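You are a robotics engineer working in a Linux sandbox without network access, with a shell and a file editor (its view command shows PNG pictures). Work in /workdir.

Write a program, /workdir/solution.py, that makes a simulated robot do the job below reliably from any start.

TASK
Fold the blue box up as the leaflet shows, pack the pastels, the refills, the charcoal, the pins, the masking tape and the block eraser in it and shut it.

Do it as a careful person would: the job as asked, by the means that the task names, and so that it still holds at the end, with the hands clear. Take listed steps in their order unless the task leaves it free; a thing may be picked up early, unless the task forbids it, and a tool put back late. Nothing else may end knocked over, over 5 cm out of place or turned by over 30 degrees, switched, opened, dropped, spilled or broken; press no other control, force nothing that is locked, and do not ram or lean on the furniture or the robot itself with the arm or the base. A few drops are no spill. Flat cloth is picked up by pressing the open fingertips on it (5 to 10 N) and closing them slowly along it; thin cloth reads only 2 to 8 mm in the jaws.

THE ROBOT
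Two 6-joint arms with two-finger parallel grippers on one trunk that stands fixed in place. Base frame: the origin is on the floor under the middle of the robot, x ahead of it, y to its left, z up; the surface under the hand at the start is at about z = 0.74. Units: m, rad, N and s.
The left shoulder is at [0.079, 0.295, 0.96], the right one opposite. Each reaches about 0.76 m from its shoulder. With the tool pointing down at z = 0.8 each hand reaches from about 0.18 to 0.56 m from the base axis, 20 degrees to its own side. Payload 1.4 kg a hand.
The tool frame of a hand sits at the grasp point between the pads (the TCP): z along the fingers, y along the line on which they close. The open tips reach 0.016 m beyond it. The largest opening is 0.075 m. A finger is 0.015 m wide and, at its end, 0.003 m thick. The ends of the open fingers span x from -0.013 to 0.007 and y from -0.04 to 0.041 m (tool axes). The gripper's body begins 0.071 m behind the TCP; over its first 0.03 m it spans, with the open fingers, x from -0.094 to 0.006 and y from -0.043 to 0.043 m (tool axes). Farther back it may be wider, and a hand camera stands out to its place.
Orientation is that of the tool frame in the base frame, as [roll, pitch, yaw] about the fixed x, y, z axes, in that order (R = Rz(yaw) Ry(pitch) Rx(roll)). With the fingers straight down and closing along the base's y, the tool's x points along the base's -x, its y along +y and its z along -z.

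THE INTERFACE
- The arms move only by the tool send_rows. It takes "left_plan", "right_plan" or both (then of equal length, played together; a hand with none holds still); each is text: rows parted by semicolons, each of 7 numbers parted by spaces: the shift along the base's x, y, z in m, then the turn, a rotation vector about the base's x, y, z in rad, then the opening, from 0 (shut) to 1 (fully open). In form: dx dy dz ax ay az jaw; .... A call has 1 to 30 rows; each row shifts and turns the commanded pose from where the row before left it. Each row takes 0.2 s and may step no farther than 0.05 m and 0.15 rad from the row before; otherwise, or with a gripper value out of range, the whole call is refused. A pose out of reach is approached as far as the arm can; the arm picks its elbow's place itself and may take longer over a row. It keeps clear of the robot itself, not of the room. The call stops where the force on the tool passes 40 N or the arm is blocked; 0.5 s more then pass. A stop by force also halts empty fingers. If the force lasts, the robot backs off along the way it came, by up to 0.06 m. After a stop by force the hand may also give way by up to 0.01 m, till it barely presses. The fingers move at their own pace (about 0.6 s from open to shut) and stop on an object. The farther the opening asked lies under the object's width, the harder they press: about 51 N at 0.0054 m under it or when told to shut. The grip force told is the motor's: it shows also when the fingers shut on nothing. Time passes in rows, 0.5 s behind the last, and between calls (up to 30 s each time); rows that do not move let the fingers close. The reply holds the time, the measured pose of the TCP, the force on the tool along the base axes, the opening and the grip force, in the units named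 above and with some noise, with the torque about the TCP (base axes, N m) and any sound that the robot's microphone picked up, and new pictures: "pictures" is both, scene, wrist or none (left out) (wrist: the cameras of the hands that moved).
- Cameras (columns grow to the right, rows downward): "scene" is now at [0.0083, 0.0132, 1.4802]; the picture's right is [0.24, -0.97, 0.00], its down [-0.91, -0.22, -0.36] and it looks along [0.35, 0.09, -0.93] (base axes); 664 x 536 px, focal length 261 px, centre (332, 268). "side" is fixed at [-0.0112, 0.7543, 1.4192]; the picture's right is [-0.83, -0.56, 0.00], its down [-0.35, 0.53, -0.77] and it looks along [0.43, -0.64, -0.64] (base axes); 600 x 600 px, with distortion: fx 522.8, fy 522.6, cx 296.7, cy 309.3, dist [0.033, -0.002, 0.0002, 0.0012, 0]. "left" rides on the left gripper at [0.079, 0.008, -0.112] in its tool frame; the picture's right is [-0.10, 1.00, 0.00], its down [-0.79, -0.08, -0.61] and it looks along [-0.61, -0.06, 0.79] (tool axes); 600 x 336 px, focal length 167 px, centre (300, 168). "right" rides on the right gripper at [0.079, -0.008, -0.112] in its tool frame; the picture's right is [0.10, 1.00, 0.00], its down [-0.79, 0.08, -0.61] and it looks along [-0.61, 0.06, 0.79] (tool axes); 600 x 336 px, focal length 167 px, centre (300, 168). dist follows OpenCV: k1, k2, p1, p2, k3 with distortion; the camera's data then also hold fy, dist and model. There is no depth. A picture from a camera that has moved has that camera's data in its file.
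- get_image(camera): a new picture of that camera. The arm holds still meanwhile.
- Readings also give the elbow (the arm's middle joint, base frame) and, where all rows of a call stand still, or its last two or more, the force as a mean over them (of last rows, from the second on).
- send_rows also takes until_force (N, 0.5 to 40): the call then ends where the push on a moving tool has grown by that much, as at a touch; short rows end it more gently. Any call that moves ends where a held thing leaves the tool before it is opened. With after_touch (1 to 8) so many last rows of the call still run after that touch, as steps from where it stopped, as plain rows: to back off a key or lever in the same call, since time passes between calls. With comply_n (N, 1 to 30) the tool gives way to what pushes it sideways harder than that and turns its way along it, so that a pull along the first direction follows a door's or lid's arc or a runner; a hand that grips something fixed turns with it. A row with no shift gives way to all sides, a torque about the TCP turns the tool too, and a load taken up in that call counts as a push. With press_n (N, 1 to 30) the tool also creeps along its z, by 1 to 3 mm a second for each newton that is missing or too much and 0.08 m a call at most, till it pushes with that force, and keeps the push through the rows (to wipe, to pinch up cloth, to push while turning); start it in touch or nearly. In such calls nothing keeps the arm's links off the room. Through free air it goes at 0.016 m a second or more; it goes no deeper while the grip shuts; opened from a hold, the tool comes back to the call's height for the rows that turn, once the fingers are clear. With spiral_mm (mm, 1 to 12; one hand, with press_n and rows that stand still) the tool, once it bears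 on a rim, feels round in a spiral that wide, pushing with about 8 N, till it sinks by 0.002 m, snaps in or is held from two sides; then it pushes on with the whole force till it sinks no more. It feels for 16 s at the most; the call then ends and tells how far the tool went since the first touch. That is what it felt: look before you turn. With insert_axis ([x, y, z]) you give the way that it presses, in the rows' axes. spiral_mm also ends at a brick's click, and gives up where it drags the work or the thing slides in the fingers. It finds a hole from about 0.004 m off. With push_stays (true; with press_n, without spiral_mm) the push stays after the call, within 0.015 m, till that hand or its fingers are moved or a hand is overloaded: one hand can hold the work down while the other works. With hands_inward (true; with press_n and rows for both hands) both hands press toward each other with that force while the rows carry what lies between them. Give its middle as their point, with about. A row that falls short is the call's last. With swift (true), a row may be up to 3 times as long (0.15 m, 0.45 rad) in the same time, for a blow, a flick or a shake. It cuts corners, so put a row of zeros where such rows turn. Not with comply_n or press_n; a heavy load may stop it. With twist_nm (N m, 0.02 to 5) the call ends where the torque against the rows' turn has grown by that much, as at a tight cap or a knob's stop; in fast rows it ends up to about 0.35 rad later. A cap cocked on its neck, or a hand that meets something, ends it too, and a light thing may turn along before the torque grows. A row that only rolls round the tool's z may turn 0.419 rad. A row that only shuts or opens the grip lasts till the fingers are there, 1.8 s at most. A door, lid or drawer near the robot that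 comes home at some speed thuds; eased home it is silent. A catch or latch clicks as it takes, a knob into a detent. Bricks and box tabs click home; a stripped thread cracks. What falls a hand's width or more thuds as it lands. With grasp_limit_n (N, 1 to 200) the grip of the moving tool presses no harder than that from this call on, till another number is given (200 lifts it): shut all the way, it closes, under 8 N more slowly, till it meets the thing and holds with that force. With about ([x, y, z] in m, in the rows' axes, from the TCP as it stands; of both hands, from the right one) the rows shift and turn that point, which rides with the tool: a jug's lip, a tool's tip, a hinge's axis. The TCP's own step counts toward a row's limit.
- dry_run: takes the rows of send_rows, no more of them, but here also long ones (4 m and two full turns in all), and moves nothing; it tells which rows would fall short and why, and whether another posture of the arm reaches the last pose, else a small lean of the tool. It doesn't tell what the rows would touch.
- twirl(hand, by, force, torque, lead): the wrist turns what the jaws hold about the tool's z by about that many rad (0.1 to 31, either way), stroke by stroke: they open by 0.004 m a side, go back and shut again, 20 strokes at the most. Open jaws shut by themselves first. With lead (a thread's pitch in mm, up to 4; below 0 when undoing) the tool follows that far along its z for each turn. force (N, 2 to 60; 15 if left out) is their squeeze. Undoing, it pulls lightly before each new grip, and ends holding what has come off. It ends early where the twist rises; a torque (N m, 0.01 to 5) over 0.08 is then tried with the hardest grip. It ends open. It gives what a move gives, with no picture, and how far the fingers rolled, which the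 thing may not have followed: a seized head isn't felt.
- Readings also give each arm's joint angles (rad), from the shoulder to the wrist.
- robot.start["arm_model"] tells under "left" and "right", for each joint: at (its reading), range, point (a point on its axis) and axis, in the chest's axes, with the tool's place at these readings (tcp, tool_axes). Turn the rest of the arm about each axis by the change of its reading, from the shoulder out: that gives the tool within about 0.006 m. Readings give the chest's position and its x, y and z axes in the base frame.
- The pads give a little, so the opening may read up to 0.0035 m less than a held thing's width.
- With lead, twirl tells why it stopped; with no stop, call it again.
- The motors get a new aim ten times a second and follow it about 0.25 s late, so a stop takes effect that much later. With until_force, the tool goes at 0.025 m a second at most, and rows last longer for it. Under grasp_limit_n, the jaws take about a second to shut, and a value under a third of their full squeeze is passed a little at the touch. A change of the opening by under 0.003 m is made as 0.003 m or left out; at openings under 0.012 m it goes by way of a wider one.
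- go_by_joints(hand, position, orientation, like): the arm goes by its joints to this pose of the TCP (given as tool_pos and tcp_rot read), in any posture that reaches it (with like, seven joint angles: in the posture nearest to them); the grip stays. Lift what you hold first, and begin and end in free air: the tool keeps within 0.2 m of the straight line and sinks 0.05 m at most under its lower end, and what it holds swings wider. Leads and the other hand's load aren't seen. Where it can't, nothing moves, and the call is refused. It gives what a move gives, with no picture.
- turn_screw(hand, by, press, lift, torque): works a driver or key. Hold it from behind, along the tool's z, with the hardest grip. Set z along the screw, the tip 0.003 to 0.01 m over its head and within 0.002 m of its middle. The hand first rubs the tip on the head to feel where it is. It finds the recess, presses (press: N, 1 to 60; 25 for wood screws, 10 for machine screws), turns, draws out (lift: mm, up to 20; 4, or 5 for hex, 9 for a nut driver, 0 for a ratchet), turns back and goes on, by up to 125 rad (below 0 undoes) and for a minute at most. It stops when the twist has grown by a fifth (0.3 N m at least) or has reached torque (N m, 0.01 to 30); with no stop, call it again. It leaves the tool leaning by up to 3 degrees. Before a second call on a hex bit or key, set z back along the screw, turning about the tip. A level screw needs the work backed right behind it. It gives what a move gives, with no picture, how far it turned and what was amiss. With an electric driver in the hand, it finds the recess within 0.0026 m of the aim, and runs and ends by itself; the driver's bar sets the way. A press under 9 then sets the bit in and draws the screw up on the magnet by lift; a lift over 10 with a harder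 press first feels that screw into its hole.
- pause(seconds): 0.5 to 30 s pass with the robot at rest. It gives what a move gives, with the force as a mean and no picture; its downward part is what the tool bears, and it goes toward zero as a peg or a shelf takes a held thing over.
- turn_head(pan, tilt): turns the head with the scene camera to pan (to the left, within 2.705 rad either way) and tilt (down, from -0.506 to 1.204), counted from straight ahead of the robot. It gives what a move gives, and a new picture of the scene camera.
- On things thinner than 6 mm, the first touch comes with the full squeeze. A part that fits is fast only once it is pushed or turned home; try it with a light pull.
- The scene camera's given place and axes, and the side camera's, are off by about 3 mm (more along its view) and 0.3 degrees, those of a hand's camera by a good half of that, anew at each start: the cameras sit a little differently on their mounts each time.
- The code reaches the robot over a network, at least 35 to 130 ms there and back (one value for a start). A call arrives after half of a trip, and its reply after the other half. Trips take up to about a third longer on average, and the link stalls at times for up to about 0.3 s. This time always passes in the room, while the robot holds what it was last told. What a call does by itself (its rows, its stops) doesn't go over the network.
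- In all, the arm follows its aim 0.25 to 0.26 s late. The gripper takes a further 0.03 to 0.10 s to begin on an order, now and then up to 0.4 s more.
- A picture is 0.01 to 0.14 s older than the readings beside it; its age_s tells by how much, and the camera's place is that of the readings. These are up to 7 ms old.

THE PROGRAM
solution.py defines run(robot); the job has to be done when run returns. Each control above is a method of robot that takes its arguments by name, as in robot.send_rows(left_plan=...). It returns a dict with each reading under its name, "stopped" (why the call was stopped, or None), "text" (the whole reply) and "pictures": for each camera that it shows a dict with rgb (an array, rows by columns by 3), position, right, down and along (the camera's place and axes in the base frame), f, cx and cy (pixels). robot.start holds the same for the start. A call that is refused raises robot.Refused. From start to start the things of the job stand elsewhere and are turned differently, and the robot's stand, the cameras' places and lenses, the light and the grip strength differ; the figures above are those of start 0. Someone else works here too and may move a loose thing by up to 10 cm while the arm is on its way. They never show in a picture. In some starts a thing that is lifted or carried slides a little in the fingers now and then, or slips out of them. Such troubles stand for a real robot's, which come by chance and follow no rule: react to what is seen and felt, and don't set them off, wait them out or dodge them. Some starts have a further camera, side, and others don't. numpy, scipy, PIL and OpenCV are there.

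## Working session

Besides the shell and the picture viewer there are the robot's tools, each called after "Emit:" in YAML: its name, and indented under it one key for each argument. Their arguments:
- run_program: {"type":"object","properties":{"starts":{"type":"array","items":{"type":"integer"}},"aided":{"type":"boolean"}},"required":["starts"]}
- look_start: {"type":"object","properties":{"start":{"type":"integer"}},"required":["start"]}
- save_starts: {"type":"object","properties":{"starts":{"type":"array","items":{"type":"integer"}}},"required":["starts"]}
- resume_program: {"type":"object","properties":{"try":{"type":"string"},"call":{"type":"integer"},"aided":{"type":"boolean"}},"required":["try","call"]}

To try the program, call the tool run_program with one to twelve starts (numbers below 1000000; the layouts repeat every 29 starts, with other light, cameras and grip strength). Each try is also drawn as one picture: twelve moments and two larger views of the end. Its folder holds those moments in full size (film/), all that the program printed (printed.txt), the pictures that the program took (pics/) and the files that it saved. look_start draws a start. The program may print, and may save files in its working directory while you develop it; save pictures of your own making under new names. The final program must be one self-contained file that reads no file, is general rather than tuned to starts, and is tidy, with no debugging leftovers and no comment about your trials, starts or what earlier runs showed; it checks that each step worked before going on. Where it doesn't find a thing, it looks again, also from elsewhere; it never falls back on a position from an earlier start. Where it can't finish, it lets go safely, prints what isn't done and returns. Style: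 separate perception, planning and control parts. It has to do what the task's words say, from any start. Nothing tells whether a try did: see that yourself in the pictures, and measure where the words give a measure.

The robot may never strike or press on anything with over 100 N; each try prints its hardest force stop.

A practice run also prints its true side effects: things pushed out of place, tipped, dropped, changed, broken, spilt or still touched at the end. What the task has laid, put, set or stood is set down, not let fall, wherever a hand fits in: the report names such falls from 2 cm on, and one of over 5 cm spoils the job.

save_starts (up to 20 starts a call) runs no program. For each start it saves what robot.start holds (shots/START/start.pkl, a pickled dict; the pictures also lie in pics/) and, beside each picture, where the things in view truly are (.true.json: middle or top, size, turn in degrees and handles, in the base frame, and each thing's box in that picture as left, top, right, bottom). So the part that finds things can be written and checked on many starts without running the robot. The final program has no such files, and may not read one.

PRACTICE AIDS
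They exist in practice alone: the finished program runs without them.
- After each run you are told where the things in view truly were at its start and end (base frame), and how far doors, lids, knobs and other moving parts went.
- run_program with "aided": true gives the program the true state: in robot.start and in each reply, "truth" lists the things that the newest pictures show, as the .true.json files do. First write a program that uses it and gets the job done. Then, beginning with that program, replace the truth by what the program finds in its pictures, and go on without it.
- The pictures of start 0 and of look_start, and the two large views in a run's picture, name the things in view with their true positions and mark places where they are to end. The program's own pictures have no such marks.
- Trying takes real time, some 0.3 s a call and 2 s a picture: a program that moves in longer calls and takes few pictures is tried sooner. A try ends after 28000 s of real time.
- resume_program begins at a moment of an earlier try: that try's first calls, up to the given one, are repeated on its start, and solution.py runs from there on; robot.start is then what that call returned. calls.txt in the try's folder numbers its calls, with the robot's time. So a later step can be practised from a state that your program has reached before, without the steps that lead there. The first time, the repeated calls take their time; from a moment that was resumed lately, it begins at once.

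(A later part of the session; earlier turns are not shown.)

Emit:
run_program:
  starts: [14]
  aided: true

```text
start 14: the program ran to its end; ended at 66 s after 61 calls; force stops 0; side effects: postbox is still touched; picture: runs/007_start14/film.png
truly, at the start (base frame, m): blue box middle [0.481, 0.011, 0.741], turned 3.0 degrees; pastels middle [0.65, 0.409, 0.753], turned 94.0 degrees; blue box inside top [0.481, 0.013, 0.743], turned 3.0 degrees; refills middle [0.379, -0.25, 0.753], turned -91.0 degrees; charcoal middle [0.565, 0.409, 0.753], turned 84.0 degrees; pins middle [0.464, -0.258, 0.753], turned -101.0 degrees; masking tape middle [0.48, 0.41, 0.754], turned 93.0 degrees; block eraser middle [0.549, -0.266, 0.753], turned -92.0 degrees; blue box left front ear middle [0.367, -0.096, 0.741], turned to -0.0 degrees (shut 90.0, open 0.0); blue box left side middle [0.361, 0.004, 0.741], turned to 0.0 degrees (shut 90.0, open 0.0); blue box wall top middle [0.488, -0.114, 0.741], turned to -0.0 degrees (shut 90.0, open 0.0); blue box front wall middle [0.487, -0.087, 0.741], turned to -0.0 degrees (shut 90.0, open 0.0); blue box inner wall middle [0.49, -0.14, 0.741], turned to 0.0 degrees (shut 90.0, open 0.0); cork pad middle [0.464, -0.258, 0.742], turned -95.0 degrees; blue box left back ear middle [0.356, 0.101, 0.741], turned to 0.0 degrees (shut 90.0, open 0.0); blue box back wall middle [0.476, 0.108, 0.741], turned to -0.0 degrees (shut 90.0, open 0.0)
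truly, at the end (base frame, m): blue box middle [0.487, 0.003, 0.741], turned 3.0 degrees; pastels middle [0.65, 0.409, 0.753], turned 94.0 degrees; blue box inside top [0.487, 0.005, 0.743], turned 3.0 degrees; refills middle [0.379, -0.25, 0.753], turned -91.0 degrees; charcoal middle [0.565, 0.409, 0.753], turned 84.0 degrees; pins middle [0.464, -0.258, 0.753], turned -101.0 degrees; masking tape middle [0.48, 0.41, 0.754], turned 93.0 degrees; block eraser middle [0.549, -0.266, 0.753], turned -92.0 degrees; blue box back wall middle [0.482, 0.101, 0.742], turned to 0.2 degrees (shut 90.0, open 0.0); blue box left side middle [0.367, -0.003, 0.742], turned to 0.1 degrees (shut 90.0, open 0.0); blue box left front ear middle [0.373, -0.103, 0.742], turned to -0.0 degrees (shut 90.0, open 0.0); blue box left back ear middle [0.362, 0.094, 0.742], turned to 0.1 degrees (shut 90.0, open 0.0); blue box lid middle [0.476, 0.193, 0.742], turned to -0.2 degrees (shut 90.0, open 0.0); blue box front wall middle [0.492, -0.094, 0.742], turned to 0.1 degrees (shut 90.0, open 0.0); blue box right back ear middle [0.601, 0.107, 0.742], turned to 0.1 degrees (shut 90.0, open 0.0); blue box wall top middle [0.494, -0.121, 0.742], turned to -0.0 degrees (shut 90.0, open 0.0)
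truly, parts that move: blue box left front ear turns from 90 (shut) to 0 (open) degrees: -0 at the start, -0 to -0 on the way, -0 at the end; blue box left side turns from 90 (shut) to 0 (open) degrees: 0 at the start, 0 to 0.1 on the way, 0.1 at the end; blue box wall top turns from 90 (shut) to 0 (open) degrees: -0 at the start, -0 to -0 on the way, -0 at the end; blue box front wall turns from 90 (shut) to 0 (open) degrees: -0 at the start, -0 to 0.2 on the way, 0.1 at the end; blue box inner wall turns from 90 (shut) to 0 (open) degrees: 0 at the start, 0 to 0 on the way, 0 at the end; blue box left back ear turns from 90 (shut) to 0 (open) degrees: 0 at the start, 0 to 0.1 on the way, 0.1 at the end; blue box back wall turns from 90 (shut) to 0 (open) degrees: -0 at the start, -0 to 0.2 on the way, 0.2 at the end; blue box lid flap turns from 90 (shut) to 0 (open) degrees: 0 at the start, 0 to 0 on the way, 0 at the end
#4 blank 0.92 box 483.0 15.4 3.5  [('sc', 345, 345, 347)]
#7 cal box 483.0 15.4 3.5  [('le', 260, 261, 312), ('ri', 258, 260, 318)]
#10 cal box 483.0 15.4 3.5  [('le', 216, 217, 281), ('ri', 244, 246, 320)]
#13 cal box 483.0 15.4 3.5  [('le', 177, 177, 196), ('ri', 175, 175, 189)]
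#18 up box 483.0 15.4 3.5  [('le', 191, 192, 234), ('ri', 215, 217, 257)]
#19 down l tip [-16.9  50.6   6.5] err [ 0.6 -2.7  5. ] F [-6.1  6.7 16.5] gap 0.0 grip 39
#19 down r tip [-118.7  -18.    19.6] err [-0.5 -0.9  1.2] F [-2.5 -1.9 13.7] gap 74.8 grip 0
#20 push l tip [-16.5  50.1   6.5] err [ 1.  -3.2  5. ] F [-2.2  4.8 16.1] gap 0.0 grip 38
#20 push r tip [-115.9  -19.4   17.2] err [-11.7  -2.3  -1.7] F [-10.7  -5.5  17.6] gap 75.1 grip 0
#22 push TRUTH  [0.484, 0.007, 0.741] 3.0 0
#23 arc5 r tip [-115.3  -19.2   19. ] err [-11.9  -2.1  -4. ] F [-1.3  3.3  2.2] gap 75.1 grip 0
#25 arc5 TRUTH  [0.484, 0.007, 0.741] 3.0 0
#26 arc10 r tip [-108.6  -19.3   23.5] err [-5.6 -2.2 -3. ] F [ 1.3  0.5 -3.7] gap 75.1 grip 0
#28 arc10 TRUTH  [0.484, 0.007, 0.741] 3.0 0
#29 arc20 r tip [-102.8  -15.8   33.1] err [-1.6  1.3 -0.4] F [-0.3  0.2 -5.1] gap 75.1 grip 0
#31 arc20 TRUTH  [0.484, 0.007, 0.741] 3.0 0
#32 arc35 r tip [-89.4 -17.3  36.7] err [-0.6 -0.1 -1. ] F [-4.3 -3.2  1.9] gap 75.1 grip 0
#34 arc35 TRUTH  [0.485, 0.006, 0.741] 3.0 0
#35 arc50 r tip [-84.  -16.8  42.8] err [-0.8  0.3 -1.1] F [-0.8  0.7 -4. ] gap 75.1 grip 0
#37 arc50 TRUTH  [0.485, 0.006, 0.741] 3.0 0
#40 rel50 TRUTH  [0.485, 0.006, 0.741] 3.0 0
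#41 arc70 r tip [-73.9 -18.2  48.1] err [-0.4 -1.1 -1.3] F [-4.5 -3.3  1.6] gap 75.1 grip 0
#43 arc70 TRUTH  [0.485, 0.006, 0.741] 3.0 0
#44 arc90 r tip [-63.7 -17.4  49.8] err [-1.1 -0.3 -1.6] F [-5.  -3.1  1.5] gap 75.1 grip 0
#46 arc90 TRUTH  [0.485, 0.006, 0.741] 3.0 0
#49 rel90 TRUTH  [0.485, 0.005, 0.741] 3.0 0
#50 arc110 r tip [-51.9 -17.   49.6] err [-0.3  0.1  0.1] F [-4.7 -2.9  1.3] gap 75.1 grip 0
#52 arc110 TRUTH  [0.486, 0.005, 0.741] 3.0 0
#53 arc130 r tip [-41.5 -16.9  45.5] err [0.5 0.2 1.6] F [-9.2 -5.8  7.7] gap 74.8 grip 0
#55 arc130 TRUTH  [0.486, 0.005, 0.741] 3.0 0
#58 rel130 TRUTH  [0.486, 0.005, 0.741] 3.0 0
#61 wait TRUTH  [0.487, 0.003, 0.741] 3.0 0
```

```bash
cd /workdir; ls; ls dev runs; cat dev/base.py dev/vis.py
```

```text
__pycache__
dev
pics
runs
shots
solution.py
start0
tmp
dev:
base.py
base0.py
e1.py
e2.py
e3.py
e4.py
e5.py
est.py
mk.sh
mont.py
rig.py
view.py
vis.py

runs:
003_start11
004_start15
004_start22
004_start6
005_start14
006_start22
007_start14
import numpy as np, cv2, pickle, time
from scipy.spatial.transform import Rotation as Rot
from scipy.optimize import least_squares
np.set_printoptions(precision=4, suppress=True, linewidth=200)
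D=np.pi/180
def rv(v): return Rot.from_rotvec(v).as_matrix()
def Rx(a): return rv([a,0,0])
def Ry(a): return rv([0,a,0])
def Rz(a): return rv([0,0,a])
def logR(R): return Rot.from_matrix(R).as_rotvec()
def rpy(a): return Rot.from_euler('xyz',a).as_matrix()
DOWN=np.diag([-1.,1,-1])
def unit(v): v=np.asarray(v,float); return v/np.linalg.norm(v)
JI=[0,1,3,4,5,6]
class Kin:
    def __init__(s,m,chest,axes):
        A=np.array(axes).T; c=np.array(chest)
        s.at=np.array(m['at'])[JI]; s.rng=np.array(m['range'])[JI]
        s.pt=np.array(m['point'])[JI]@A.T+c; ax=np.array(m['axis'])[JI]@A.T
        s.ax=ax/np.linalg.norm(ax,axis=1)[:,None]
        s.p=A@np.array(m['tcp'])+c; s.R=Rot.from_matrix(A@np.array(m['tool_axes']).T).as_matrix()
    def fk(s,q,full=False):
        R=np.eye(3); t=np.zeros(3); P=[];A=[]
        for i in range(6):
            P.append(R@s.pt[i]+t); A.append(R@s.ax[i])
            Ri=cv2.Rodrigues(s.ax[i]*(q[i]-s.at[i]))[0]
            t=R@(s.pt[i]-Ri@s.pt[i])+t; R=R@Ri
        p=R@s.p+t
        return (p,R@s.R,np.array(P),np.array(A)) if full else (p,R@s.R)
    def jac(s,q):
        p,R,P,A=s.fk(q,True)
        return p,R,np.vstack([np.cross(A,p-P).T,A.T])
    def ik(s,p,R,q0=None,n=60):
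        q=np.array(s.at if q0 is None else q0,float)
        for i in range(n):
            pp,RR,J=s.jac(q)
            e=np.r_[p-pp,0.2*cv2.Rodrigues(R@RR.T)[0].ravel()]; J[3:]*=0.2
            if np.linalg.norm(e)<2e-5: break
            d=np.linalg.solve(J.T@J+2e-5*np.eye(6),J.T@e)
            q=np.clip(q+d*min(1,0.4/max(abs(d).max(),1e-9)),s.rng[:,0],s.rng[:,1])
        return q,np.linalg.norm(e)
TABLE=0.740
CARD=0.0028
def _sym(half): return half+[(-u,v) for u,v in half[::-1]]
def _panels():
    P={'base':(None,None,None,_sym([(96.4,-74.1),(96.4,74.1)])),
       'front':('base',(0,-74.1),(-1,0),_sym([(97.8,-121.2),(97.8,-74.1)])),
       'top':('front',(0,-121.2),(-1,0),_sym([(93.6,-127.9),(93.6,-121.2)])),
       'inner':('top',(0,-127.9),(-1,0),_sym([(36,-172.6),(37.5,-175.4),(68.5,-175.4),(70,-172.6),(90.5,-172.6),(93.6,-127.9)])),
       'back':('base',(0,74.1),(1,0),_sym([(96.4,74.1),(96.4,122)])),
       'lid':('back',(0,121.2),(1,0),_sym([(92.5,121.2),(92.5,259.2)])),
       'flap':('lid',(0,259.2),(1,0),_sym([(87,259.2),(75,297.5)]))}
    for n,s in(('near',-1),('far',1)):
        m=lambda pts:[(s*u,v) for u,v in pts][::s]
        P[n]=('base',(s*96.4,0),(0,-s),m([(96.4,-71.5),(143.4,-71.5),(143.4,71.5),(96.4,71.5)]))
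        P[n+'_fear']=(n,(0,-70.8),(-1,0),m([(99.6,-130),(131,-130),(141.5,-110.5),(141.5,-70.8),(99.6,-70.8)]))
        P[n+'_bear']=(n,(0,70.5),(1,0),m([(99.6,70.5),(141.5,70.5),(141.5,105),(131,125),(99.6,125)]))
        P[n+'_wing']=('lid',(s*92,0),(0,-s),m([(92,127),(98.5,128),(105,132),(112,139),(121,151.5),(131,169),(131,237),(92,252)]))
    return P
PANELS=_panels()
NAMES=[n for n in PANELS if n!='base']
def T(R=np.eye(3),p=(0,0,0)):
    M=np.eye(4); M[:3,:3]=R; M[:3,3]=p; return M
def app(M,P): return np.asarray(P)@M[:3,:3].T+M[:3,3]
def inv(M): return T(M[:3,:3].T,-M[:3,:3].T@M[:3,3])
def rod(v): return cv2.Rodrigues(np.asarray(v,float))[0]
def frames(ang):
    F={'base':np.eye(4)}
    for n in NAMES:
        par,h,a,_=PANELS[n]; h=np.array([h[0]/1e3,h[1]/1e3,CARD/2]); R=rod(np.array([a[0],a[1],0.])*ang.get(n,0)*D)
        F[n]=F[par]@T(R,h-R@h)
    return F
def boxT(x,y,yaw): return T(Rz(yaw),(x,y,TABLE))
def camT(c): 
    R=np.array([c['right'],c['down'],c['along']],float).T
    U,_,Vt=np.linalg.svd(R); return T(U@Vt,c['position'])
def pix(c,Q):
    z=np.maximum(Q[...,2],1e-3); x=Q[...,0]/z; y=Q[...,1]/z
    if 'dist' in c:
        k1,k2,p1,p2,k3=c['dist']; r2=np.minimum(x*x+y*y,2); s=1+k1*r2+k2*r2*r2
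        x,y=x*s+2*p1*x*y+p2*(r2+2*x*x),y*s+p1*(r2+2*y*y)+2*p2*x*y
    return np.stack([c['f']*x+c['cx']-.5,c.get('fy',c['f'])*y+c['cy']-.5],-1)
def _samples():
    S={}
    for n,(_,_,_,poly) in PANELS.items():
        poly=np.array(poly,float)/1e3; pts=[];dirs=[]
        for a,b in zip(poly,np.roll(poly,-1,0)):
            L=np.linalg.norm(b-a); k=int(L/0.004)
            for t in (np.arange(k)+.5)/max(k,1):
                for z in(0,CARD): pts.append([*(a+t*(b-a)),z]); dirs.append([*(b-a)/L,0])
        S[n]=(np.array(pts),np.array(dirs))
    return S
SAMPLES=_samples()
def clipz(Q,z0=0.01):
    out=[]
    for a,b in zip(Q,np.roll(Q,-1,0)):
        if a[2]>=z0: out.append(a)
        if (a[2]>=z0)!=(b[2]>=z0): out.append(a+(b-a)*(z0-a[2])/(b[2]-a[2]))
    return np.array(out)
def silhouette(c,M,F,sc=3):
    H,W=c['rgb'].shape[:2]; m=np.zeros((H*sc,W*sc),np.uint8)
    for n,(_,_,_,poly) in PANELS.items():
        P=np.array(poly)/1e3; A=app(M@F[n],np.c_[P,0*P[:,0]]); B=app(M@F[n],np.c_[P,0*P[:,0]+CARD])
        faces=[A,B]+[np.array([A[i-1],A[i],B[i],B[i-1]]) for i in range(len(P))]
        for Q in faces:
            if Q[:,2].min()<0.01: Q=clipz(Q)
            if len(Q)>2: cv2.fillPoly(m,[np.round(((pix(c,Q)+.5)*sc-.5)*16).astype(np.int32)],255,shift=4)
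    return m
def look(m,p,sc=3):
    q=np.round((p+.5)*sc-.5).astype(int)
    return m[np.clip(q[...,1],0,m.shape[0]-1),np.clip(q[...,0],0,m.shape[1]-1)]>0
def outline(c,M,F):
    """silhouette samples: panel index, local point, pixel, outward normal"""
    H,W=c['rgb'].shape[:2]; m=silhouette(c,M,F); out=[]
    for i,n in enumerate(PANELS):
        P,Dn=SAMPLES[n]; Q=app(M@F[n],P); p=pix(c,Q); t=pix(c,app(M@F[n],P+Dn*1e-3))-p
        t/=np.linalg.norm(t,axis=1)[:,None]+1e-9; nr=np.c_[t[:,1],-t[:,0]]
        nr[look(m,p+nr*1.5)]*=-1
        ok=(Q[:,2]>0.03)&(p[:,0]>4)&(p[:,0]<W-5)&(p[:,1]>4)&(p[:,1]<H-5)
        ok&=~look(m,p+nr*0.6)&~look(m,p+nr*2)&~look(m,p+nr*3.5)&look(m,p-nr*1.5)&look(m,p-nr*3)
        pr=p.reshape(-1,2,2); d=((pr[:,0]-pr[:,1])*nr[0::2]).sum(1)
        both=ok[0::2]&ok[1::2]; ok[0::2]&=~(both&(d<0)); ok[1::2]&=~(both&(d>=0))
        out.append(np.c_[np.full(ok.sum(),i),P[ok],p[ok],nr[ok]])
    o=np.vstack(out); return o[:,0].astype(int),o[:,1:4],o[:,4:6],o[:,6:8]
def maps(c):
    if '_maps' not in c:
        f=c['rgb'].astype(np.float32); s=cv2.GaussianBlur(f,(0,0),0.8)
        c['_maps']=((s[...,2]-s[...,0])/(s.sum(2)+25),cv2.GaussianBlur(f[...,0]*.6+f[...,1]*.4,(0,0),0.5))
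    return c['_maps']
def edges(c,p,nr,reach):
    blue,lum=maps(c); ts=np.arange(-reach-4,reach+4.01,0.5); g=(p[:,None]+ts[None,:,None]*nr[:,None]).astype(np.float32)
    b=cv2.remap(blue,g[...,0],g[...,1],cv2.INTER_LINEAR,borderMode=cv2.BORDER_REPLICATE); l=cv2.remap(lum,g[...,0],g[...,1],cv2.INTER_LINEAR,borderMode=cv2.BORDER_REPLICATE)
    k=np.arange(8,len(ts)-8); bi=(b[:,k-5]+b[:,k-7])/2; bo=(b[:,k+5]+b[:,k+7])/2; li=(l[:,k-4]+l[:,k-6])/2; lo=(l[:,k+4]+l[:,k+6])/2
    gr=(l[:,k+1]-l[:,k-1])/(lo+10)
    good=(bi>0.13)&(bo<0.11)&(bi-bo>0.09)&(lo>1.25*li)
    sc=np.where(good,gr*np.exp(-0.5*(ts[k]/(reach*0.9))**2),0); j=sc.argmax(1); r=np.arange(len(p)); ok=sc[r,j]>0.04; j=k[j]
    w=j[:,None]+np.arange(-3,4); gg=np.maximum(l[r[:,None],w+1]-l[r[:,None],w-1],0)**2
    return (gg*ts[w]).sum(1)/(gg.sum(1)+1e-9),ok
def fit_cam(c,M,ang={},reaches=(25,15,8,4,2.5),prior=(0.02,0.1)):
    """M: box frame -> camera frame"""
    F=frames(ang); FF=np.array([F[n] for n in PANELS]); x=np.zeros(6); c0=np.array([0,0,0.13])
    def MM(x): R=rod(x[3:]); return T(R,c0-R@c0+x[:3])@M
    for re in reaches:
        i,P,p,nr=outline(c,MM(x),F)
        if len(p)<10: return MM(x),0,9,None
        d,ok=edges(c,p,nr,re); Pb=np.einsum('nij,nj->ni',FF[i,:3,:3],P)+FF[i,:3,3]
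        Pb,tg,nr=Pb[ok],(p+d[:,None]*nr)[ok],nr[ok]
        res=lambda x:np.r_[((pix(c,app(MM(x),Pb))-tg)*nr).sum(1),x[:3]/prior[0],x[3:]/prior[1]]
        s=least_squares(res,x,loss='cauchy',f_scale=max(re/5,0.5),x_scale=[.01]*3+[.05]*3,max_nfev=15); x=s.x
    r=s.fun[:-6]; cov=np.linalg.inv(s.jac.T@s.jac+1e-9*np.eye(6))
    return MM(x),int((abs(r)<1).sum()),float(np.sqrt(np.mean(np.minimum(r*r,1)))) if len(r) else 9,cov
def draw(c,M,ang={},sc=2,extra=()):
    im=cv2.resize((255*(c['rgb'][...,::-1]/255.)**0.7).astype(np.uint8),None,fx=sc,fy=sc,interpolation=cv2.INTER_CUBIC); F=frames(ang)
    for n,(_,_,_,poly) in PANELS.items():
        P=np.array(poly)/1e3; Q=clipz(app(M@F[n],np.c_[P,0*P[:,0]+CARD]))
        if len(Q)>2: cv2.polylines(im,[np.round(((pix(c,Q)+.5)*sc-.5)*16).astype(np.int32)],True,(0,255,255),1,cv2.LINE_AA,4)
    for Q in extra:
        for q in pix(c,np.atleast_2d(Q)): cv2.circle(im,tuple(int(a) for a in (q+.5)*sc),2,(0,0,255),-1)
    return im
```

```bash
cd /workdir; cat dev/est.py dev/rig.py; cat dev/e5.py dev/view.py dev/mk.sh
```

```text
HANDS=('left','right')
def sk(v): return np.array([[0,-v[2],v[1]],[v[2],0,-v[0]],[-v[1],v[0],0]])
def tw(R,o,p):
    M=np.zeros((6,6)); M[:3,:3]=M[3:,3:]=R; M[:3,3:]=-sk(p-o)@R; return M
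def twistT(z,o): R=rod(z[3:]); return T(R,o+z[:3]-R@o)
MASS=np.array([1.47,0.98,0.47,0.4,0.7])
class Cal:
    """Gaussian belief on how hands and cameras deviate from their readings."""
    SD=np.r_[[7,7,7,35,25,45],[1.2]*12,[0.6]*6,[2]*6,[6,6,2.5],[8,11,8],[1.0]*3,[2.5]*3]*1e-3
    MU=np.r_[[0]*18,[0,.5,.2,.2,.1,0],[0,.8,0,2.8,2.5,0],[0,0,0],[0,-15,0],[0]*6]*1e-3
    NH=len(SD)
    def __init__(s,kin):
        s.kin=kin; n=s.NH
        s.sl={'left':slice(0,n),'right':slice(n,2*n),'scene':slice(2*n,2*n+6),'side':slice(2*n+6,2*n+12)}
        cam=[.003,.003,.005,.005,.005,.005]
        s.mu=np.r_[s.MU,s.MU,np.zeros(12)]; s.P=np.diag(np.r_[s.SD,s.SD,cam,cam]**2)
    def feats(s,h,q,camera=False):
        p,R,P,A=s.kin[h].fk(q,True); J=np.vstack([np.cross(A,p-P).T,A.T])
        com=np.array([(P[1]+P[2])/2,(P[2]+P[3])/2,P[3],P[5],p+R@[-0.044,0,-0.09]])
        g=np.array([0]+[np.cross(MASS[j-1:]@(com[j-1:]-P[j]),[0,0,-9.81])@A[j] for j in range(1,6)])
        mount=tw(R,p+R@[0.079,0,-0.112],p)*camera
        return np.c_[J,J*np.sin(2*q),J*np.cos(2*q),J*g,J*np.tanh(g/0.1),np.eye(6)[:,:3],tw(np.eye(3),P[0],p)[:,3:],mount],J
    def true(s,h,q):
        p,R=s.kin[h].fk(q); z=s.feats(h,q)[0]@s.mu[s.sl[h]]
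        return T(rod(z[3:])@R,p+z[:3])
    def joints(s,h,W,q):
        for _ in range(3):
            z=s.feats(h,q)[0]@s.mu[s.sl[h]]; q0=q
            q,e=s.kin[h].ik(W[:3,3]-z[:3],rod(-z[3:])@W[:3,:3],q)
            if abs(q-q0).max()<0.02: break
        return q,e
    def view(s,name,c,q=None,loose=1):
        Phi=np.zeros((6,len(s.mu)))
        if name in HANDS:
            Phi[:,s.sl[name]],J=s.feats(name,q,True); o=s.kin[name].fk(q)[0]
            N=(J@J.T*0.0016**2+np.diag([1e-4]*3+[1.2e-3]*3)**2)*loose**2
        else: Phi[:,s.sl[name]]=np.eye(6); o=np.array(c['position']); N=np.eye(6)*1e-9
        return dict(name=name,c=c,Phi=Phi,N=N,o=o,C0=camT(c),C=twistT(Phi@s.mu,o)@camT(c))
    def prior(s,views):
        Phi=np.vstack([v['Phi'] for v in views]); S=Phi@s.P@Phi.T
        for k,v in enumerate(views): S[6*k:6*k+6,6*k:6*k+6]+=v['N']
        return Phi,Phi@s.mu,S
    def update(s,views,z,Sz):
        Phi,m,S=s.prior(views); G=s.P@Phi.T@np.linalg.inv(S)
        s.mu=s.mu+G@(z-m); s.P=s.P-G@(S-Sz)@G.T
PAN=list(PANELS)
def _anc(n): return [] if n=='base' else [n]+_anc(PANELS[n][0])
ANC=np.array([[m in _anc(n) for m in NAMES] for n in PAN])
class Box:
    def __init__(s,x,y,yaw): s.B=boxT(x,y,yaw); s.ang={n:0. for n in NAMES}
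    def yaw(s): return np.arctan2(s.B[1,0],s.B[0,0])
    def text(s): return 'box %.1f %.1f %.1f '%(s.B[0,3]*1e3,s.B[1,3]*1e3,s.yaw()/D)+' '.join('%s=%.0f'%kv for kv in s.ang.items() if abs(kv[1])>=1)
def fit_box(cal,views,box,move=0.01,free={},reaches=(12,6,3,2),learn=True,tilt=1e-4):
    Phi,m,S=cal.prior(views); nz=len(m); n=nz+6+len(NAMES)
    sd=np.r_[move,move,tilt*0.1+1e-4,tilt,tilt,move*6,[free.get(k,0.3)*D for k in NAMES]]
    H0=np.zeros((n,n)); H0[:nz,:nz]=np.linalg.inv(S); H0[nz:,nz:]=np.diag(sd**-2)
    x0=np.r_[m,np.zeros(6),[box.ang[k]*D for k in NAMES]]; x=x0.copy(); B0=boxT(*box.B[:2,3],box.yaw())
    def state(x):
        B=twistT(x[nz:nz+6],B0[:3,3])@B0; ang=dict(zip(NAMES,x[nz+6:]/D)); F=frames(ang)
        return B,ang,F,[twistT(x[6*k:6*k+6],v['o'])@v['C0'] for k,v in enumerate(views)]
    for re in reaches:
        B,ang,F,Cs=state(x); M=[]
        for v,C in zip(views,Cs):
            r=re if v['name'] in HANDS else max(re*0.5,2)
            i,P,p,nr=outline(v['c'],inv(C)@B,F)
            d,ok=edges(v['c'],p,nr,r) if len(p) else (np.zeros(0),np.zeros(0,bool))
            M.append((i[ok],P[ok],(p+d[:,None]*nr)[ok],nr[ok],max(r/5,0.5))); v['all']=len(p)
        for it in range(5):
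            B,ang,F,Cs=state(x); FF=np.array([B@F[k] for k in PAN]); H=H0.copy(); gr=H0@(x0-x)
            hp=np.array([app(B@F[k],[PANELS[k][1][0]/1e3,PANELS[k][1][1]/1e3,CARD/2]) for k in NAMES])
            ha=np.array([(B@F[k])[:3,:3]@[*PANELS[k][2],0] for k in NAMES])
            for k,(v,C,(i,P,tg,nr,fs)) in enumerate(zip(views,Cs,M)):
                X=np.einsum('nij,nj->ni',FF[i,:3,:3],P)+FF[i,:3,3]; Q=app(inv(C),X)
                r=((tg-pix(v['c'],Q))*nr).sum(1); f=v['c']['f']/Q[:,2]
                G=np.c_[nr*f[:,None],-f*(nr*Q[:,:2]).sum(1)/Q[:,2]]@C[:3,:3].T
                J=np.zeros((len(r),n)); J[:,6*k:6*k+6]=-np.c_[G,np.cross(X-v['o']-x[6*k:6*k+3],G)]
                J[:,nz:nz+6]=np.c_[G,np.cross(X-B[:3,3],G)]
                J[:,nz+6:]=np.einsum('nkj,nj->nk',np.cross(ha,X[:,None]-hp),G)*ANC[i]
                w=1/(1+(r/fs)**2)/0.45**2; H+=J.T@(J*w[:,None]); gr+=J.T@(w*r)
                v['n']=int((abs(r)<0.8).sum()); v['m']=len(r); v['C']=C
            x=x+np.linalg.solve(H,gr)
    box.B,box.ang,_,Cs=state(x); cov=np.linalg.inv(H); box.sd=dict(zip(NAMES,np.sqrt(np.diag(cov))[nz+6:]/D))
    for v,C in zip(views,Cs): v['C']=C
    if learn: cal.update(views,x[:nz],cov[:nz,:nz])
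    return x
def topview(c,C,xs,ys,z):
    X,Y=np.meshgrid(xs,ys,indexing='ij'); Q=app(inv(C),np.stack([X,Y,0*X+z],-1)); return pix(c,Q).astype(np.float32)
def find_blank(v):
    res=0.004; xs=np.arange(-0.1,1.0,res); ys=np.arange(-0.8,0.8,res); g=topview(v['c'],v['C'],xs,ys,TABLE)
    b=(cv2.remap(maps(v['c'])[0],g[...,0],g[...,1],cv2.INTER_LINEAR)>0.13).astype(np.float32); best=(-9,); r=90
    for yaw in np.arange(-90,91,3)*D:
        t=np.zeros((2*r+1,2*r+1),np.uint8)
        for _,_,_,poly in PANELS.values():
            P=(np.array(poly)/1e3@Rz(yaw)[:2,:2].T)/res+r; cv2.fillPoly(t,[np.round(P[:,::-1]*16).astype(np.int32)],1,shift=4)
        t=(2.*t-cv2.dilate(t,np.ones((9,9),np.uint8))).astype(np.float32)
        sc=cv2.matchTemplate(b,t,cv2.TM_CCORR)/(t>0).sum(); i,j=np.unravel_index(sc.argmax(),sc.shape)
        if sc[i,j]>best[0]: best=(sc[i,j],xs[i+r],ys[j+r],yaw)
    return best
PLAY=np.array([1.2,4.8,3.3,14,11.5,10.5])*1e-3
class Arm:
    def __init__(s,kin,h,r):
        s.kin=kin; s.h=h; s.read(r); s.qd=s.q.copy(); s.qc=s.q.copy(); s.qm=s.q.copy(); s.bias=np.zeros(6); s.jaw=min(1,s.gap/0.075); s.goal=None
    def read(s,r):
        h=s.h; s.q=s.kin.ik(np.array(r[h+'_tool_pos']),rpy(r[h+'_tcp_rot']),np.array(r[h+'_joint angles'])[JI])[0]
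        s.gap=r[h+'_finger_gap']; s.F=np.array(r.get(h+'_mean force',r[h+'_ft_force'])); s.grip=r[h+'_grip_force']
    def row(s,qd,jaw):
        d=qd-s.qm; qc=np.where(abs(d)>3e-4,qd+s.bias+PLAY*np.clip(d/0.0015,-1,1),s.qc)
        qc=np.clip(qc,s.kin.rng[:,0]+0.002,s.kin.rng[:,1]-0.002)
        p0,R0=s.kin.fk(s.qc); p1,R1=s.kin.fk(qc)
        s.qc=qc; s.qd=qd; s.qm=np.clip(s.qm,qc-s.bias-PLAY,qc-s.bias+PLAY); s.jaw=jaw
        return np.r_[p1-p0,logR(R1@R0.T),jaw]
def lerp(A,B,t): return T(rod(logR(B[:3,:3]@A[:3,:3].T)*t)@A[:3,:3],A[:3,3]+(B[:3,3]-A[:3,3])*t)
class Rig:
    def __init__(s,robot):
        s.r=robot; st=robot.start; s.log=[]; s.n=0; s.t=0; s.npic=0
        s.kin={h:Kin(st['arm_model'][h],st['chest position'],st['chest axes']) for h in HANDS}
        s.arm={h:Arm(s.kin[h],h,st) for h in HANDS}; s.cal=Cal(s.kin); s.box=None
    def pose(s,h): return s.cal.true(h,s.arm[h].q)
    def aim(s,h): a=s.arm[h]; return s.cal.true(h,a.qd) if a.goal is None else a.goal
    def took(s,r):
        s.n+=1; s.t=r.get('time_s',s.t)
        if 'left_tool_pos' in r:
            for a in s.arm.values(): a.read(r)
        for k,v in r.items():
            if 'sound' in k or 'heard' in k: print('   SOUND',s.n,k,v)
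        return r
    def go(s,left=None,right=None,step=0.035,ang=0.11,hold=0,free=(),**kw):
        """paths: pose | (pose,jaw) | list of these"""
        W={h:[x if isinstance(x,tuple) else (x,None) for x in (w if isinstance(w,list) else [w])] for h,w in(('left',left),('right',right)) if w is not None}
        rows={h:[] for h in W}
        for i in range(max(len(w) for w in W.values())):
            seg={}; k=1
            for h,w in W.items():
                G,j=w[min(i,len(w)-1)]; A=s.aim(h); G=A if G is None else G; seg[h]=(A,G,s.arm[h].jaw if j is None else j)
                k=max(k,int(np.ceil(max(np.linalg.norm(G[:3,3]-A[:3,3])/step,np.linalg.norm(logR(G[:3,:3]@A[:3,:3].T))/ang)-1e-6)))
            for h,(A,G,j) in seg.items():
                a=s.arm[h]; j0=a.jaw; a.goal=G
                for t in np.arange(1,k+1)/k:
                    q,e=s.cal.joints(h,lerp(A,G,t),a.qd)
                    if e>1e-3: print('   IK short',h,'%.4f'%e,q)
                    rows[h].append(a.row(q,j0+(j-j0)*t))
        return s.send(rows,hold,free,**kw)
    def send(s,rows,hold=0,free=(),**kw):
        for h in rows: rows[h]+=[np.r_[np.zeros(6),s.arm[h].jaw]]*hold
        R2={h:[] for h in rows}
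        for rr in zip(*rows.values()):
            k=int(np.ceil(max(max(np.linalg.norm(r[:3])/0.0495,np.linalg.norm(r[3:6])/0.149,1e-3) for r in rr)))
            for h,r in zip(rows,rr): R2[h]+=[np.r_[r[:6]/k,r[6]]]*k
        for a in range(0,len(next(iter(R2.values()))),30):
            r=s.took(s.r.send_rows(**{h+'_plan':'; '.join(' '.join('%.5f'%x for x in row) for row in rr[a:a+30]) for h,rr in R2.items()},**kw))
            short=[v for k,v in r.items() if 'out of reach' in k]
            if r['stopped'] or short:
                print('   STOP',s.n,(r['stopped'] or '')[:150],short)
                for h in rows: b=s.arm[h]; b.qd=b.q.copy(); b.qc=b.q.copy(); b.qm=b.q.copy(); b.goal=None
                return False
        for h in rows:
            if free is True or h in free: a=s.arm[h]; a.bias+=0.7*(a.qm-a.q); a.qm=a.q.copy()
        return True
    def swing(s,left=None,right=None,step=0.09):
        """joint-space move through free air"""
        W={h:(w if isinstance(w,tuple) else (w,s.arm[h].jaw)) for h,w in(('left',left),('right',right)) if w is not None}; Q={}
        for h,(G,j) in W.items():
            Q[h],e=s.cal.joints(h,G,s.kin[h].seed(G)); s.arm[h].goal=G
            if e>1e-3: print('   IK short swing',h,'%.4f'%e,Q[h])
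        k=max(1,int(np.ceil(max(abs(Q[h]-s.arm[h].qd).max() for h in W)/step))); rows={}
        for h in W: a=s.arm[h]; q0=a.qd.copy(); rows[h]=[a.row(q0+(Q[h]-q0)*t,W[h][1]) for t in np.arange(1,k+1)/k]
        return s.send(rows,2)
    def err(s,h): A=s.aim(h); P=s.pose(h); return app(P,TIP)-app(A,TIP)
    def settle(s,*hs,tol=0.0012,n=3):
        for h in hs: a=s.arm[h]; a.bias+=0.7*(a.qm-a.q); a.qm=a.q.copy()
        for _ in range(n):
            bad=[h for h in hs if np.linalg.norm(s.err(h))>tol]
            if not bad: break
            s.go(**{h:s.aim(h) for h in bad},hold=1,free=True)
    def shoot(s,cams,loose=1):
        out=[]
        for n in cams:
            r=s.took(s.r.get_image(camera=n)); s.truth={t['name']:t for t in r.get('truth',[])}
            out.append(s.cal.view(n,r['pictures'][n],s.arm[n].q if n in HANDS else None,loose))
        return out
    def see(s,cams,tag='',loose=1,**kw):
        V=s.shoot(cams,loose); pre=(s.box.B.copy(),dict(s.box.ang),s.cal.mu.copy(),s.cal.P.copy()); fit_box(s.cal,V,s.box,**kw)
        print('#%d'%s.n,tag,s.box.text(),[(v['name'][:2],v['n'],v['m'],v['all']) for v in V])
        s.log.append(dict(n=s.n,tag=tag,V=[{k:(x if k!='c' else {a:b for a,b in x.items() if a[0]!='_'}) for k,x in v.items()} for v in V],pre=pre,B=s.box.B,ang=dict(s.box.ang),truth=s.truth,q={h:s.arm[h].q for h in HANDS},gap={h:s.arm[h].gap for h in HANDS}))
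        return V
    def snap(s,cams,tag=''):
        V=s.shoot(cams); print('#%d'%s.n,tag,'TRUTH',' '.join('%s=%.0f'%(k[9:],t['now']) for k,t in s.truth.items() if 'now' in t and abs(t['now'])>0.7),s.truth.get('blue box',{}).get('centre'),s.truth.get('blue box',{}).get('yaw'),s.truth.get('blue box',{}).get('tilt'))
        s.log.append(dict(n=s.n,tag=tag,V=V,B=s.box.B,ang=dict(s.box.ang),truth=s.truth,q={h:s.arm[h].q for h in HANDS},gap={h:s.arm[h].gap for h in HANDS}))
    def show(s,tag,*hs):
        for h in hs or HANDS:
            a=s.arm[h]; Bi=inv(s.box.B); print('#%d'%s.n,tag,h[0],'tip',np.round(app(Bi@s.pose(h),TIP)*1e3,1),'err',np.round(Bi[:3,:3]@s.err(h)*1e3,1),'F',np.round(Bi[:3,:3]@a.F,1),'gap %.1f grip %.0f'%(a.gap*1e3,a.grip))
    def mark(s,name):
        r,l=s.r,s.log; s.r=None; s.log=[]; pickle.dump(dumpable(s),open('state_%s.pkl'%name,'wb')); s.r,s.log=r,l; print('MARK',name,'call',s.n,'t %.0f'%s.t)
    def save(s): pickle.dump(s.log,open('log.pkl','wb'))
def dumpable(o):
    if type(o).__name__ in('Rig','Arm','Kin','Cal','Box'): return ('@',type(o).__name__,dumpable(o.__dict__))
    if isinstance(o,dict): return {k:dumpable(v) for k,v in o.items()}
    return o
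def revive(o):
    if isinstance(o,tuple) and len(o)==3 and isinstance(o[0],str) and o[0]=='@':
        x=object.__new__(globals()[o[1]]); x.__dict__.update(revive(o[2])); return x
    if isinstance(o,dict): return {k:revive(v) for k,v in o.items()}
    return o
def resume(robot,path):
    g=revive(pickle.load(open(path,'rb'))); g.r=robot; return g
def _seed(s,G):
    w=app(G,[-0.044,0,-0.167])-s.pt[0]; az=np.arctan2(w[1],w[0]); a0=np.arctan2(*(s.pt[3]-s.pt[0])[1::-1])
    return np.array([s.at[0]+(az-a0)*s.ax[0][2],0.7,1.5,0.6,1.57,0.])
Kin.seed=_seed
TIP=np.array([-0.003,0,0.016])
SGN={'left':1,'right':-1}
def hand(p,yaw=0,tilt=0,roll=0,spin=0,at=TIP):
    """fingers lean by tilt toward heading yaw; at = tool point put on p (mm)"""
    R=Rz(yaw*D)@Ry(-tilt*D)@Rx(roll*D)@Rz(spin*D)@DOWN; return T(R,np.array(p)/1e3-R@at)
PARK={h:T(DOWN,[0.25,0.45*SGN[h],1.0]) for h in HANDS}
def begin(robot):
    g=Rig(robot)
    g.swing(**{h:(PARK[h],1) for h in HANDS}); g.took(robot.turn_head(pan=0,tilt=1.1))
    v=g.shoot(['scene'])[0]; sc,x,y,yaw=find_blank(v); g.box=Box(x,y,yaw); g.see(['scene'],'blank %.2f'%sc)
    for k,(u,v,z,tilt,spin) in enumerate([(-20,110,120,15,0),(-60,90,80,30,40),(10,120,70,20,-35)]):
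        G={}
        for h in HANDS:
            p=app(g.box.B,np.array([u,40+v*SGN[h]*1.2,z])/1e3); az=np.arctan2(p[1]-0.3*SGN[h],p[0]-0.06)/D
            G[h]=hand(p*1e3,az,tilt,0,-spin*SGN[h])
        g.swing(**G); g.see(['left','right'],'cal',move=1e-4,reaches=(25,15,8,4,2) if k==0 else (8,4,2))
    return g
def run(robot):
    g=begin(robot)
    try:
        B=g.box.B; CO=np.array([0.006,0,0.0165])
        H=lambda z:(B@hand([-20,60,z],-70,35,at=CO),0)
        F=lambda u,z,roll=-25:(B@hand([u,-20,z],90,20,roll,at=CO+[0,0.0375,0]),1)
        g.go(left=H(30),right=F(-152,30)); g.go(left=H(10),right=F(-152,10),hold=2); g.settle(*HANDS); g.see(['left','right'],'up',move=1e-4,reaches=(4,2))
        g.go(left=H(-4),right=F(-152,0),step=0.005,hold=1); g.show('down')
        g.go(right=F(-138,0.5),step=0.005,hold=1); g.show('push'); g.snap(['side','right'],'push')
        for a in(5,10,20,35,50,70,90,110,130):
            r=41 if a<30 else 32
            g.go(right=F(-96.4-r*np.cos(a*D),1+r*np.sin(a*D)),step=0.005); g.show('arc%d'%a,'right'); g.snap(['side','right'],'arc%d'%a)
            if a in(50,90,130):
                g.go(right=F(-96.4-r*np.cos(min(a,90)*D)-25,8+r*np.sin(a*D)*0.3),step=0.01); g.snap(['side','right'],'rel%d'%a)
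        g.took(robot.pause(seconds=20)); g.snap(['side','right'],'wait')
    finally: g.save()
# view.py run cols scale sel...   (shows logged views cropped about the box)
import sys,os,glob
for f in('base','vis','est'): exec(open(f'/workdir/dev/{f}.py').read())
run=sorted(glob.glob('/workdir/runs/*'+sys.argv[1]+'*'))[-1]; cols=int(sys.argv[2]); size=int(sys.argv[3]); cams=sys.argv[4].split(','); sel=sys.argv[5:]
L=pickle.load(open(run+'/log.pkl','rb')); ims=[]
def want(r):
    if not sel: return True
    for s in sel:
        if s[0].isdigit():
            a,b=(s.split('-')+[s])[:2]
            if int(a)<=r['n']<=int(b): return True
        elif r['tag'].startswith(s): return True
for r in L:
    if not want(r): continue
    for v in r['V']:
        if v['name'] not in cams: continue
        c=v['c']; M=inv(v['C'])@r['B']; sc=3
        im=draw(c,M,r['ang'],sc) if os.environ.get('O') else cv2.resize((255*(c['rgb'][...,::-1]/255.)**0.65).astype(np.uint8),None,fx=sc,fy=sc,interpolation=cv2.INTER_CUBIC)
        if v['name'] in HANDS: im=im[0:240*sc,120*sc:480*sc] if not os.environ.get('F') else im[:300*sc,75*sc:525*sc]
        else:
            ctr=np.array(eval(os.environ.get('C','0,30,30')))/1e3; Q=app(M,ctr); p=pix(c,Q); w=float(os.environ.get('W',0.22))*c['f']/Q[2]
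            im=cv2.getRectSubPix(im,(int(2*w*sc),int(w*sc*4/3)),tuple(map(float,p*sc)))
        im=cv2.resize(im,(size,size*2//3),interpolation=cv2.INTER_AREA if im.shape[1]>size else cv2.INTER_CUBIC)
        cv2.putText(im,'%d %s'%(r['n'],r['tag']),(3,14),0,0.5,(0,0,255),1,cv2.LINE_AA); ims.append(im)
while len(ims)%cols: ims.append(0*ims[0])
cv2.imwrite('/workdir/tmp/a.png',np.vstack([np.hstack(ims[i:i+cols]) for i in range(0,len(ims),cols)])); print(run,len(ims))
cd /workdir; cat dev/base.py dev/vis.py dev/est.py dev/rig.py "$@" > solution.py; python3 -m py_compile solution.py
```

```bash
cd /workdir; cat runs/007_start14/printed.txt | cut -c1-200 | head -60; python3 dev/view.py 007 3 520 side,right push arc10 arc35; ls start0/pics
```

```text
#4 blank 0.92 box 483.0 15.4 3.5  [('sc', 345, 345, 347)]
#7 cal box 483.0 15.4 3.5  [('le', 260, 261, 312), ('ri', 258, 260, 318)]
#10 cal box 483.0 15.4 3.5  [('le', 216, 217, 281), ('ri', 244, 246, 320)]
#13 cal box 483.0 15.4 3.5  [('le', 177, 177, 196), ('ri', 175, 175, 189)]
#18 up box 483.0 15.4 3.5  [('le', 191, 192, 234), ('ri', 215, 217, 257)]
#19 down l tip [-16.9  50.6   6.5] err [ 0.6 -2.7  5. ] F [-6.1  6.7 16.5] gap 0.0 grip 39
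#19 down r tip [-118.7  -18.    19.6] err [-0.5 -0.9  1.2] F [-2.5 -1.9 13.7] gap 74.8 grip 0
#20 push l tip [-16.5  50.1   6.5] err [ 1.  -3.2  5. ] F [-2.2  4.8 16.1] gap 0.0 grip 38
#20 push r tip [-115.9  -19.4   17.2] err [-11.7  -2.3  -1.7] F [-10.7  -5.5  17.6] gap 75.1 grip 0
#22 push TRUTH  [0.484, 0.007, 0.741] 3.0 0
#23 arc5 r tip [-115.3  -19.2   19. ] err [-11.9  -2.1  -4. ] F [-1.3  3.3  2.2] gap 75.1 grip 0
#25 arc5 TRUTH  [0.484, 0.007, 0.741] 3.0 0
#26 arc10 r tip [-108.6  -19.3   23.5] err [-5.6 -2.2 -3. ] F [ 1.3  0.5 -3.7] gap 75.1 grip 0
#28 arc10 TRUTH  [0.484, 0.007, 0.741] 3.0 0
#29 arc20 r tip [-102.8  -15.8   33.1] err [-1.6  1.3 -0.4] F [-0.3  0.2 -5.1] gap 75.1 grip 0
#31 arc20 TRUTH  [0.484, 0.007, 0.741] 3.0 0
#32 arc35 r tip [-89.4 -17.3  36.7] err [-0.6 -0.1 -1. ] F [-4.3 -3.2  1.9] gap 75.1 grip 0
#34 arc35 TRUTH  [0.485, 0.006, 0.741] 3.0 0
#35 arc50 r tip [-84.  -16.8  42.8] err [-0.8  0.3 -1.1] F [-0.8  0.7 -4. ] gap 75.1 grip 0
#37 arc50 TRUTH  [0.485, 0.006, 0.741] 3.0 0
#40 rel50 TRUTH  [0.485, 0.006, 0.741] 3.0 0
#41 arc70 r tip [-73.9 -18.2  48.1] err [-0.4 -1.1 -1.3] F [-4.5 -3.3  1.6] gap 75.1 grip 0
#43 arc70 TRUTH  [0.485, 0.006, 0.741] 3.0 0
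#44 arc90 r tip [-63.7 -17.4  49.8] err [-1.1 -0.3 -1.6] F [-5.  -3.1  1.5] gap 75.1 grip 0
#46 arc90 TRUTH  [0.485, 0.006, 0.741] 3.0 0
#49 rel90 TRUTH  [0.485, 0.005, 0.741] 3.0 0
#50 arc110 r tip [-51.9 -17.   49.6] err [-0.3  0.1  0.1] F [-4.7 -2.9  1.3] gap 75.1 grip 0
#52 arc110 TRUTH  [0.486, 0.005, 0.741] 3.0 0
#53 arc130 r tip [-41.5 -16.9  45.5] err [0.5 0.2 1.6] F [-9.2 -5.8  7.7] gap 74.8 grip 0
#55 arc130 TRUTH  [0.486, 0.005, 0.741] 3.0 0
#58 rel130 TRUTH  [0.486, 0.005, 0.741] 3.0 0
#61 wait TRUTH  [0.487, 0.003, 0.741] 3.0 0
/workdir/runs/007_start14 6
000_left.json
000_left.png
000_right.json
000_right.png
000_scene.json
000_scene.png
000_side.json
000_side.png
```

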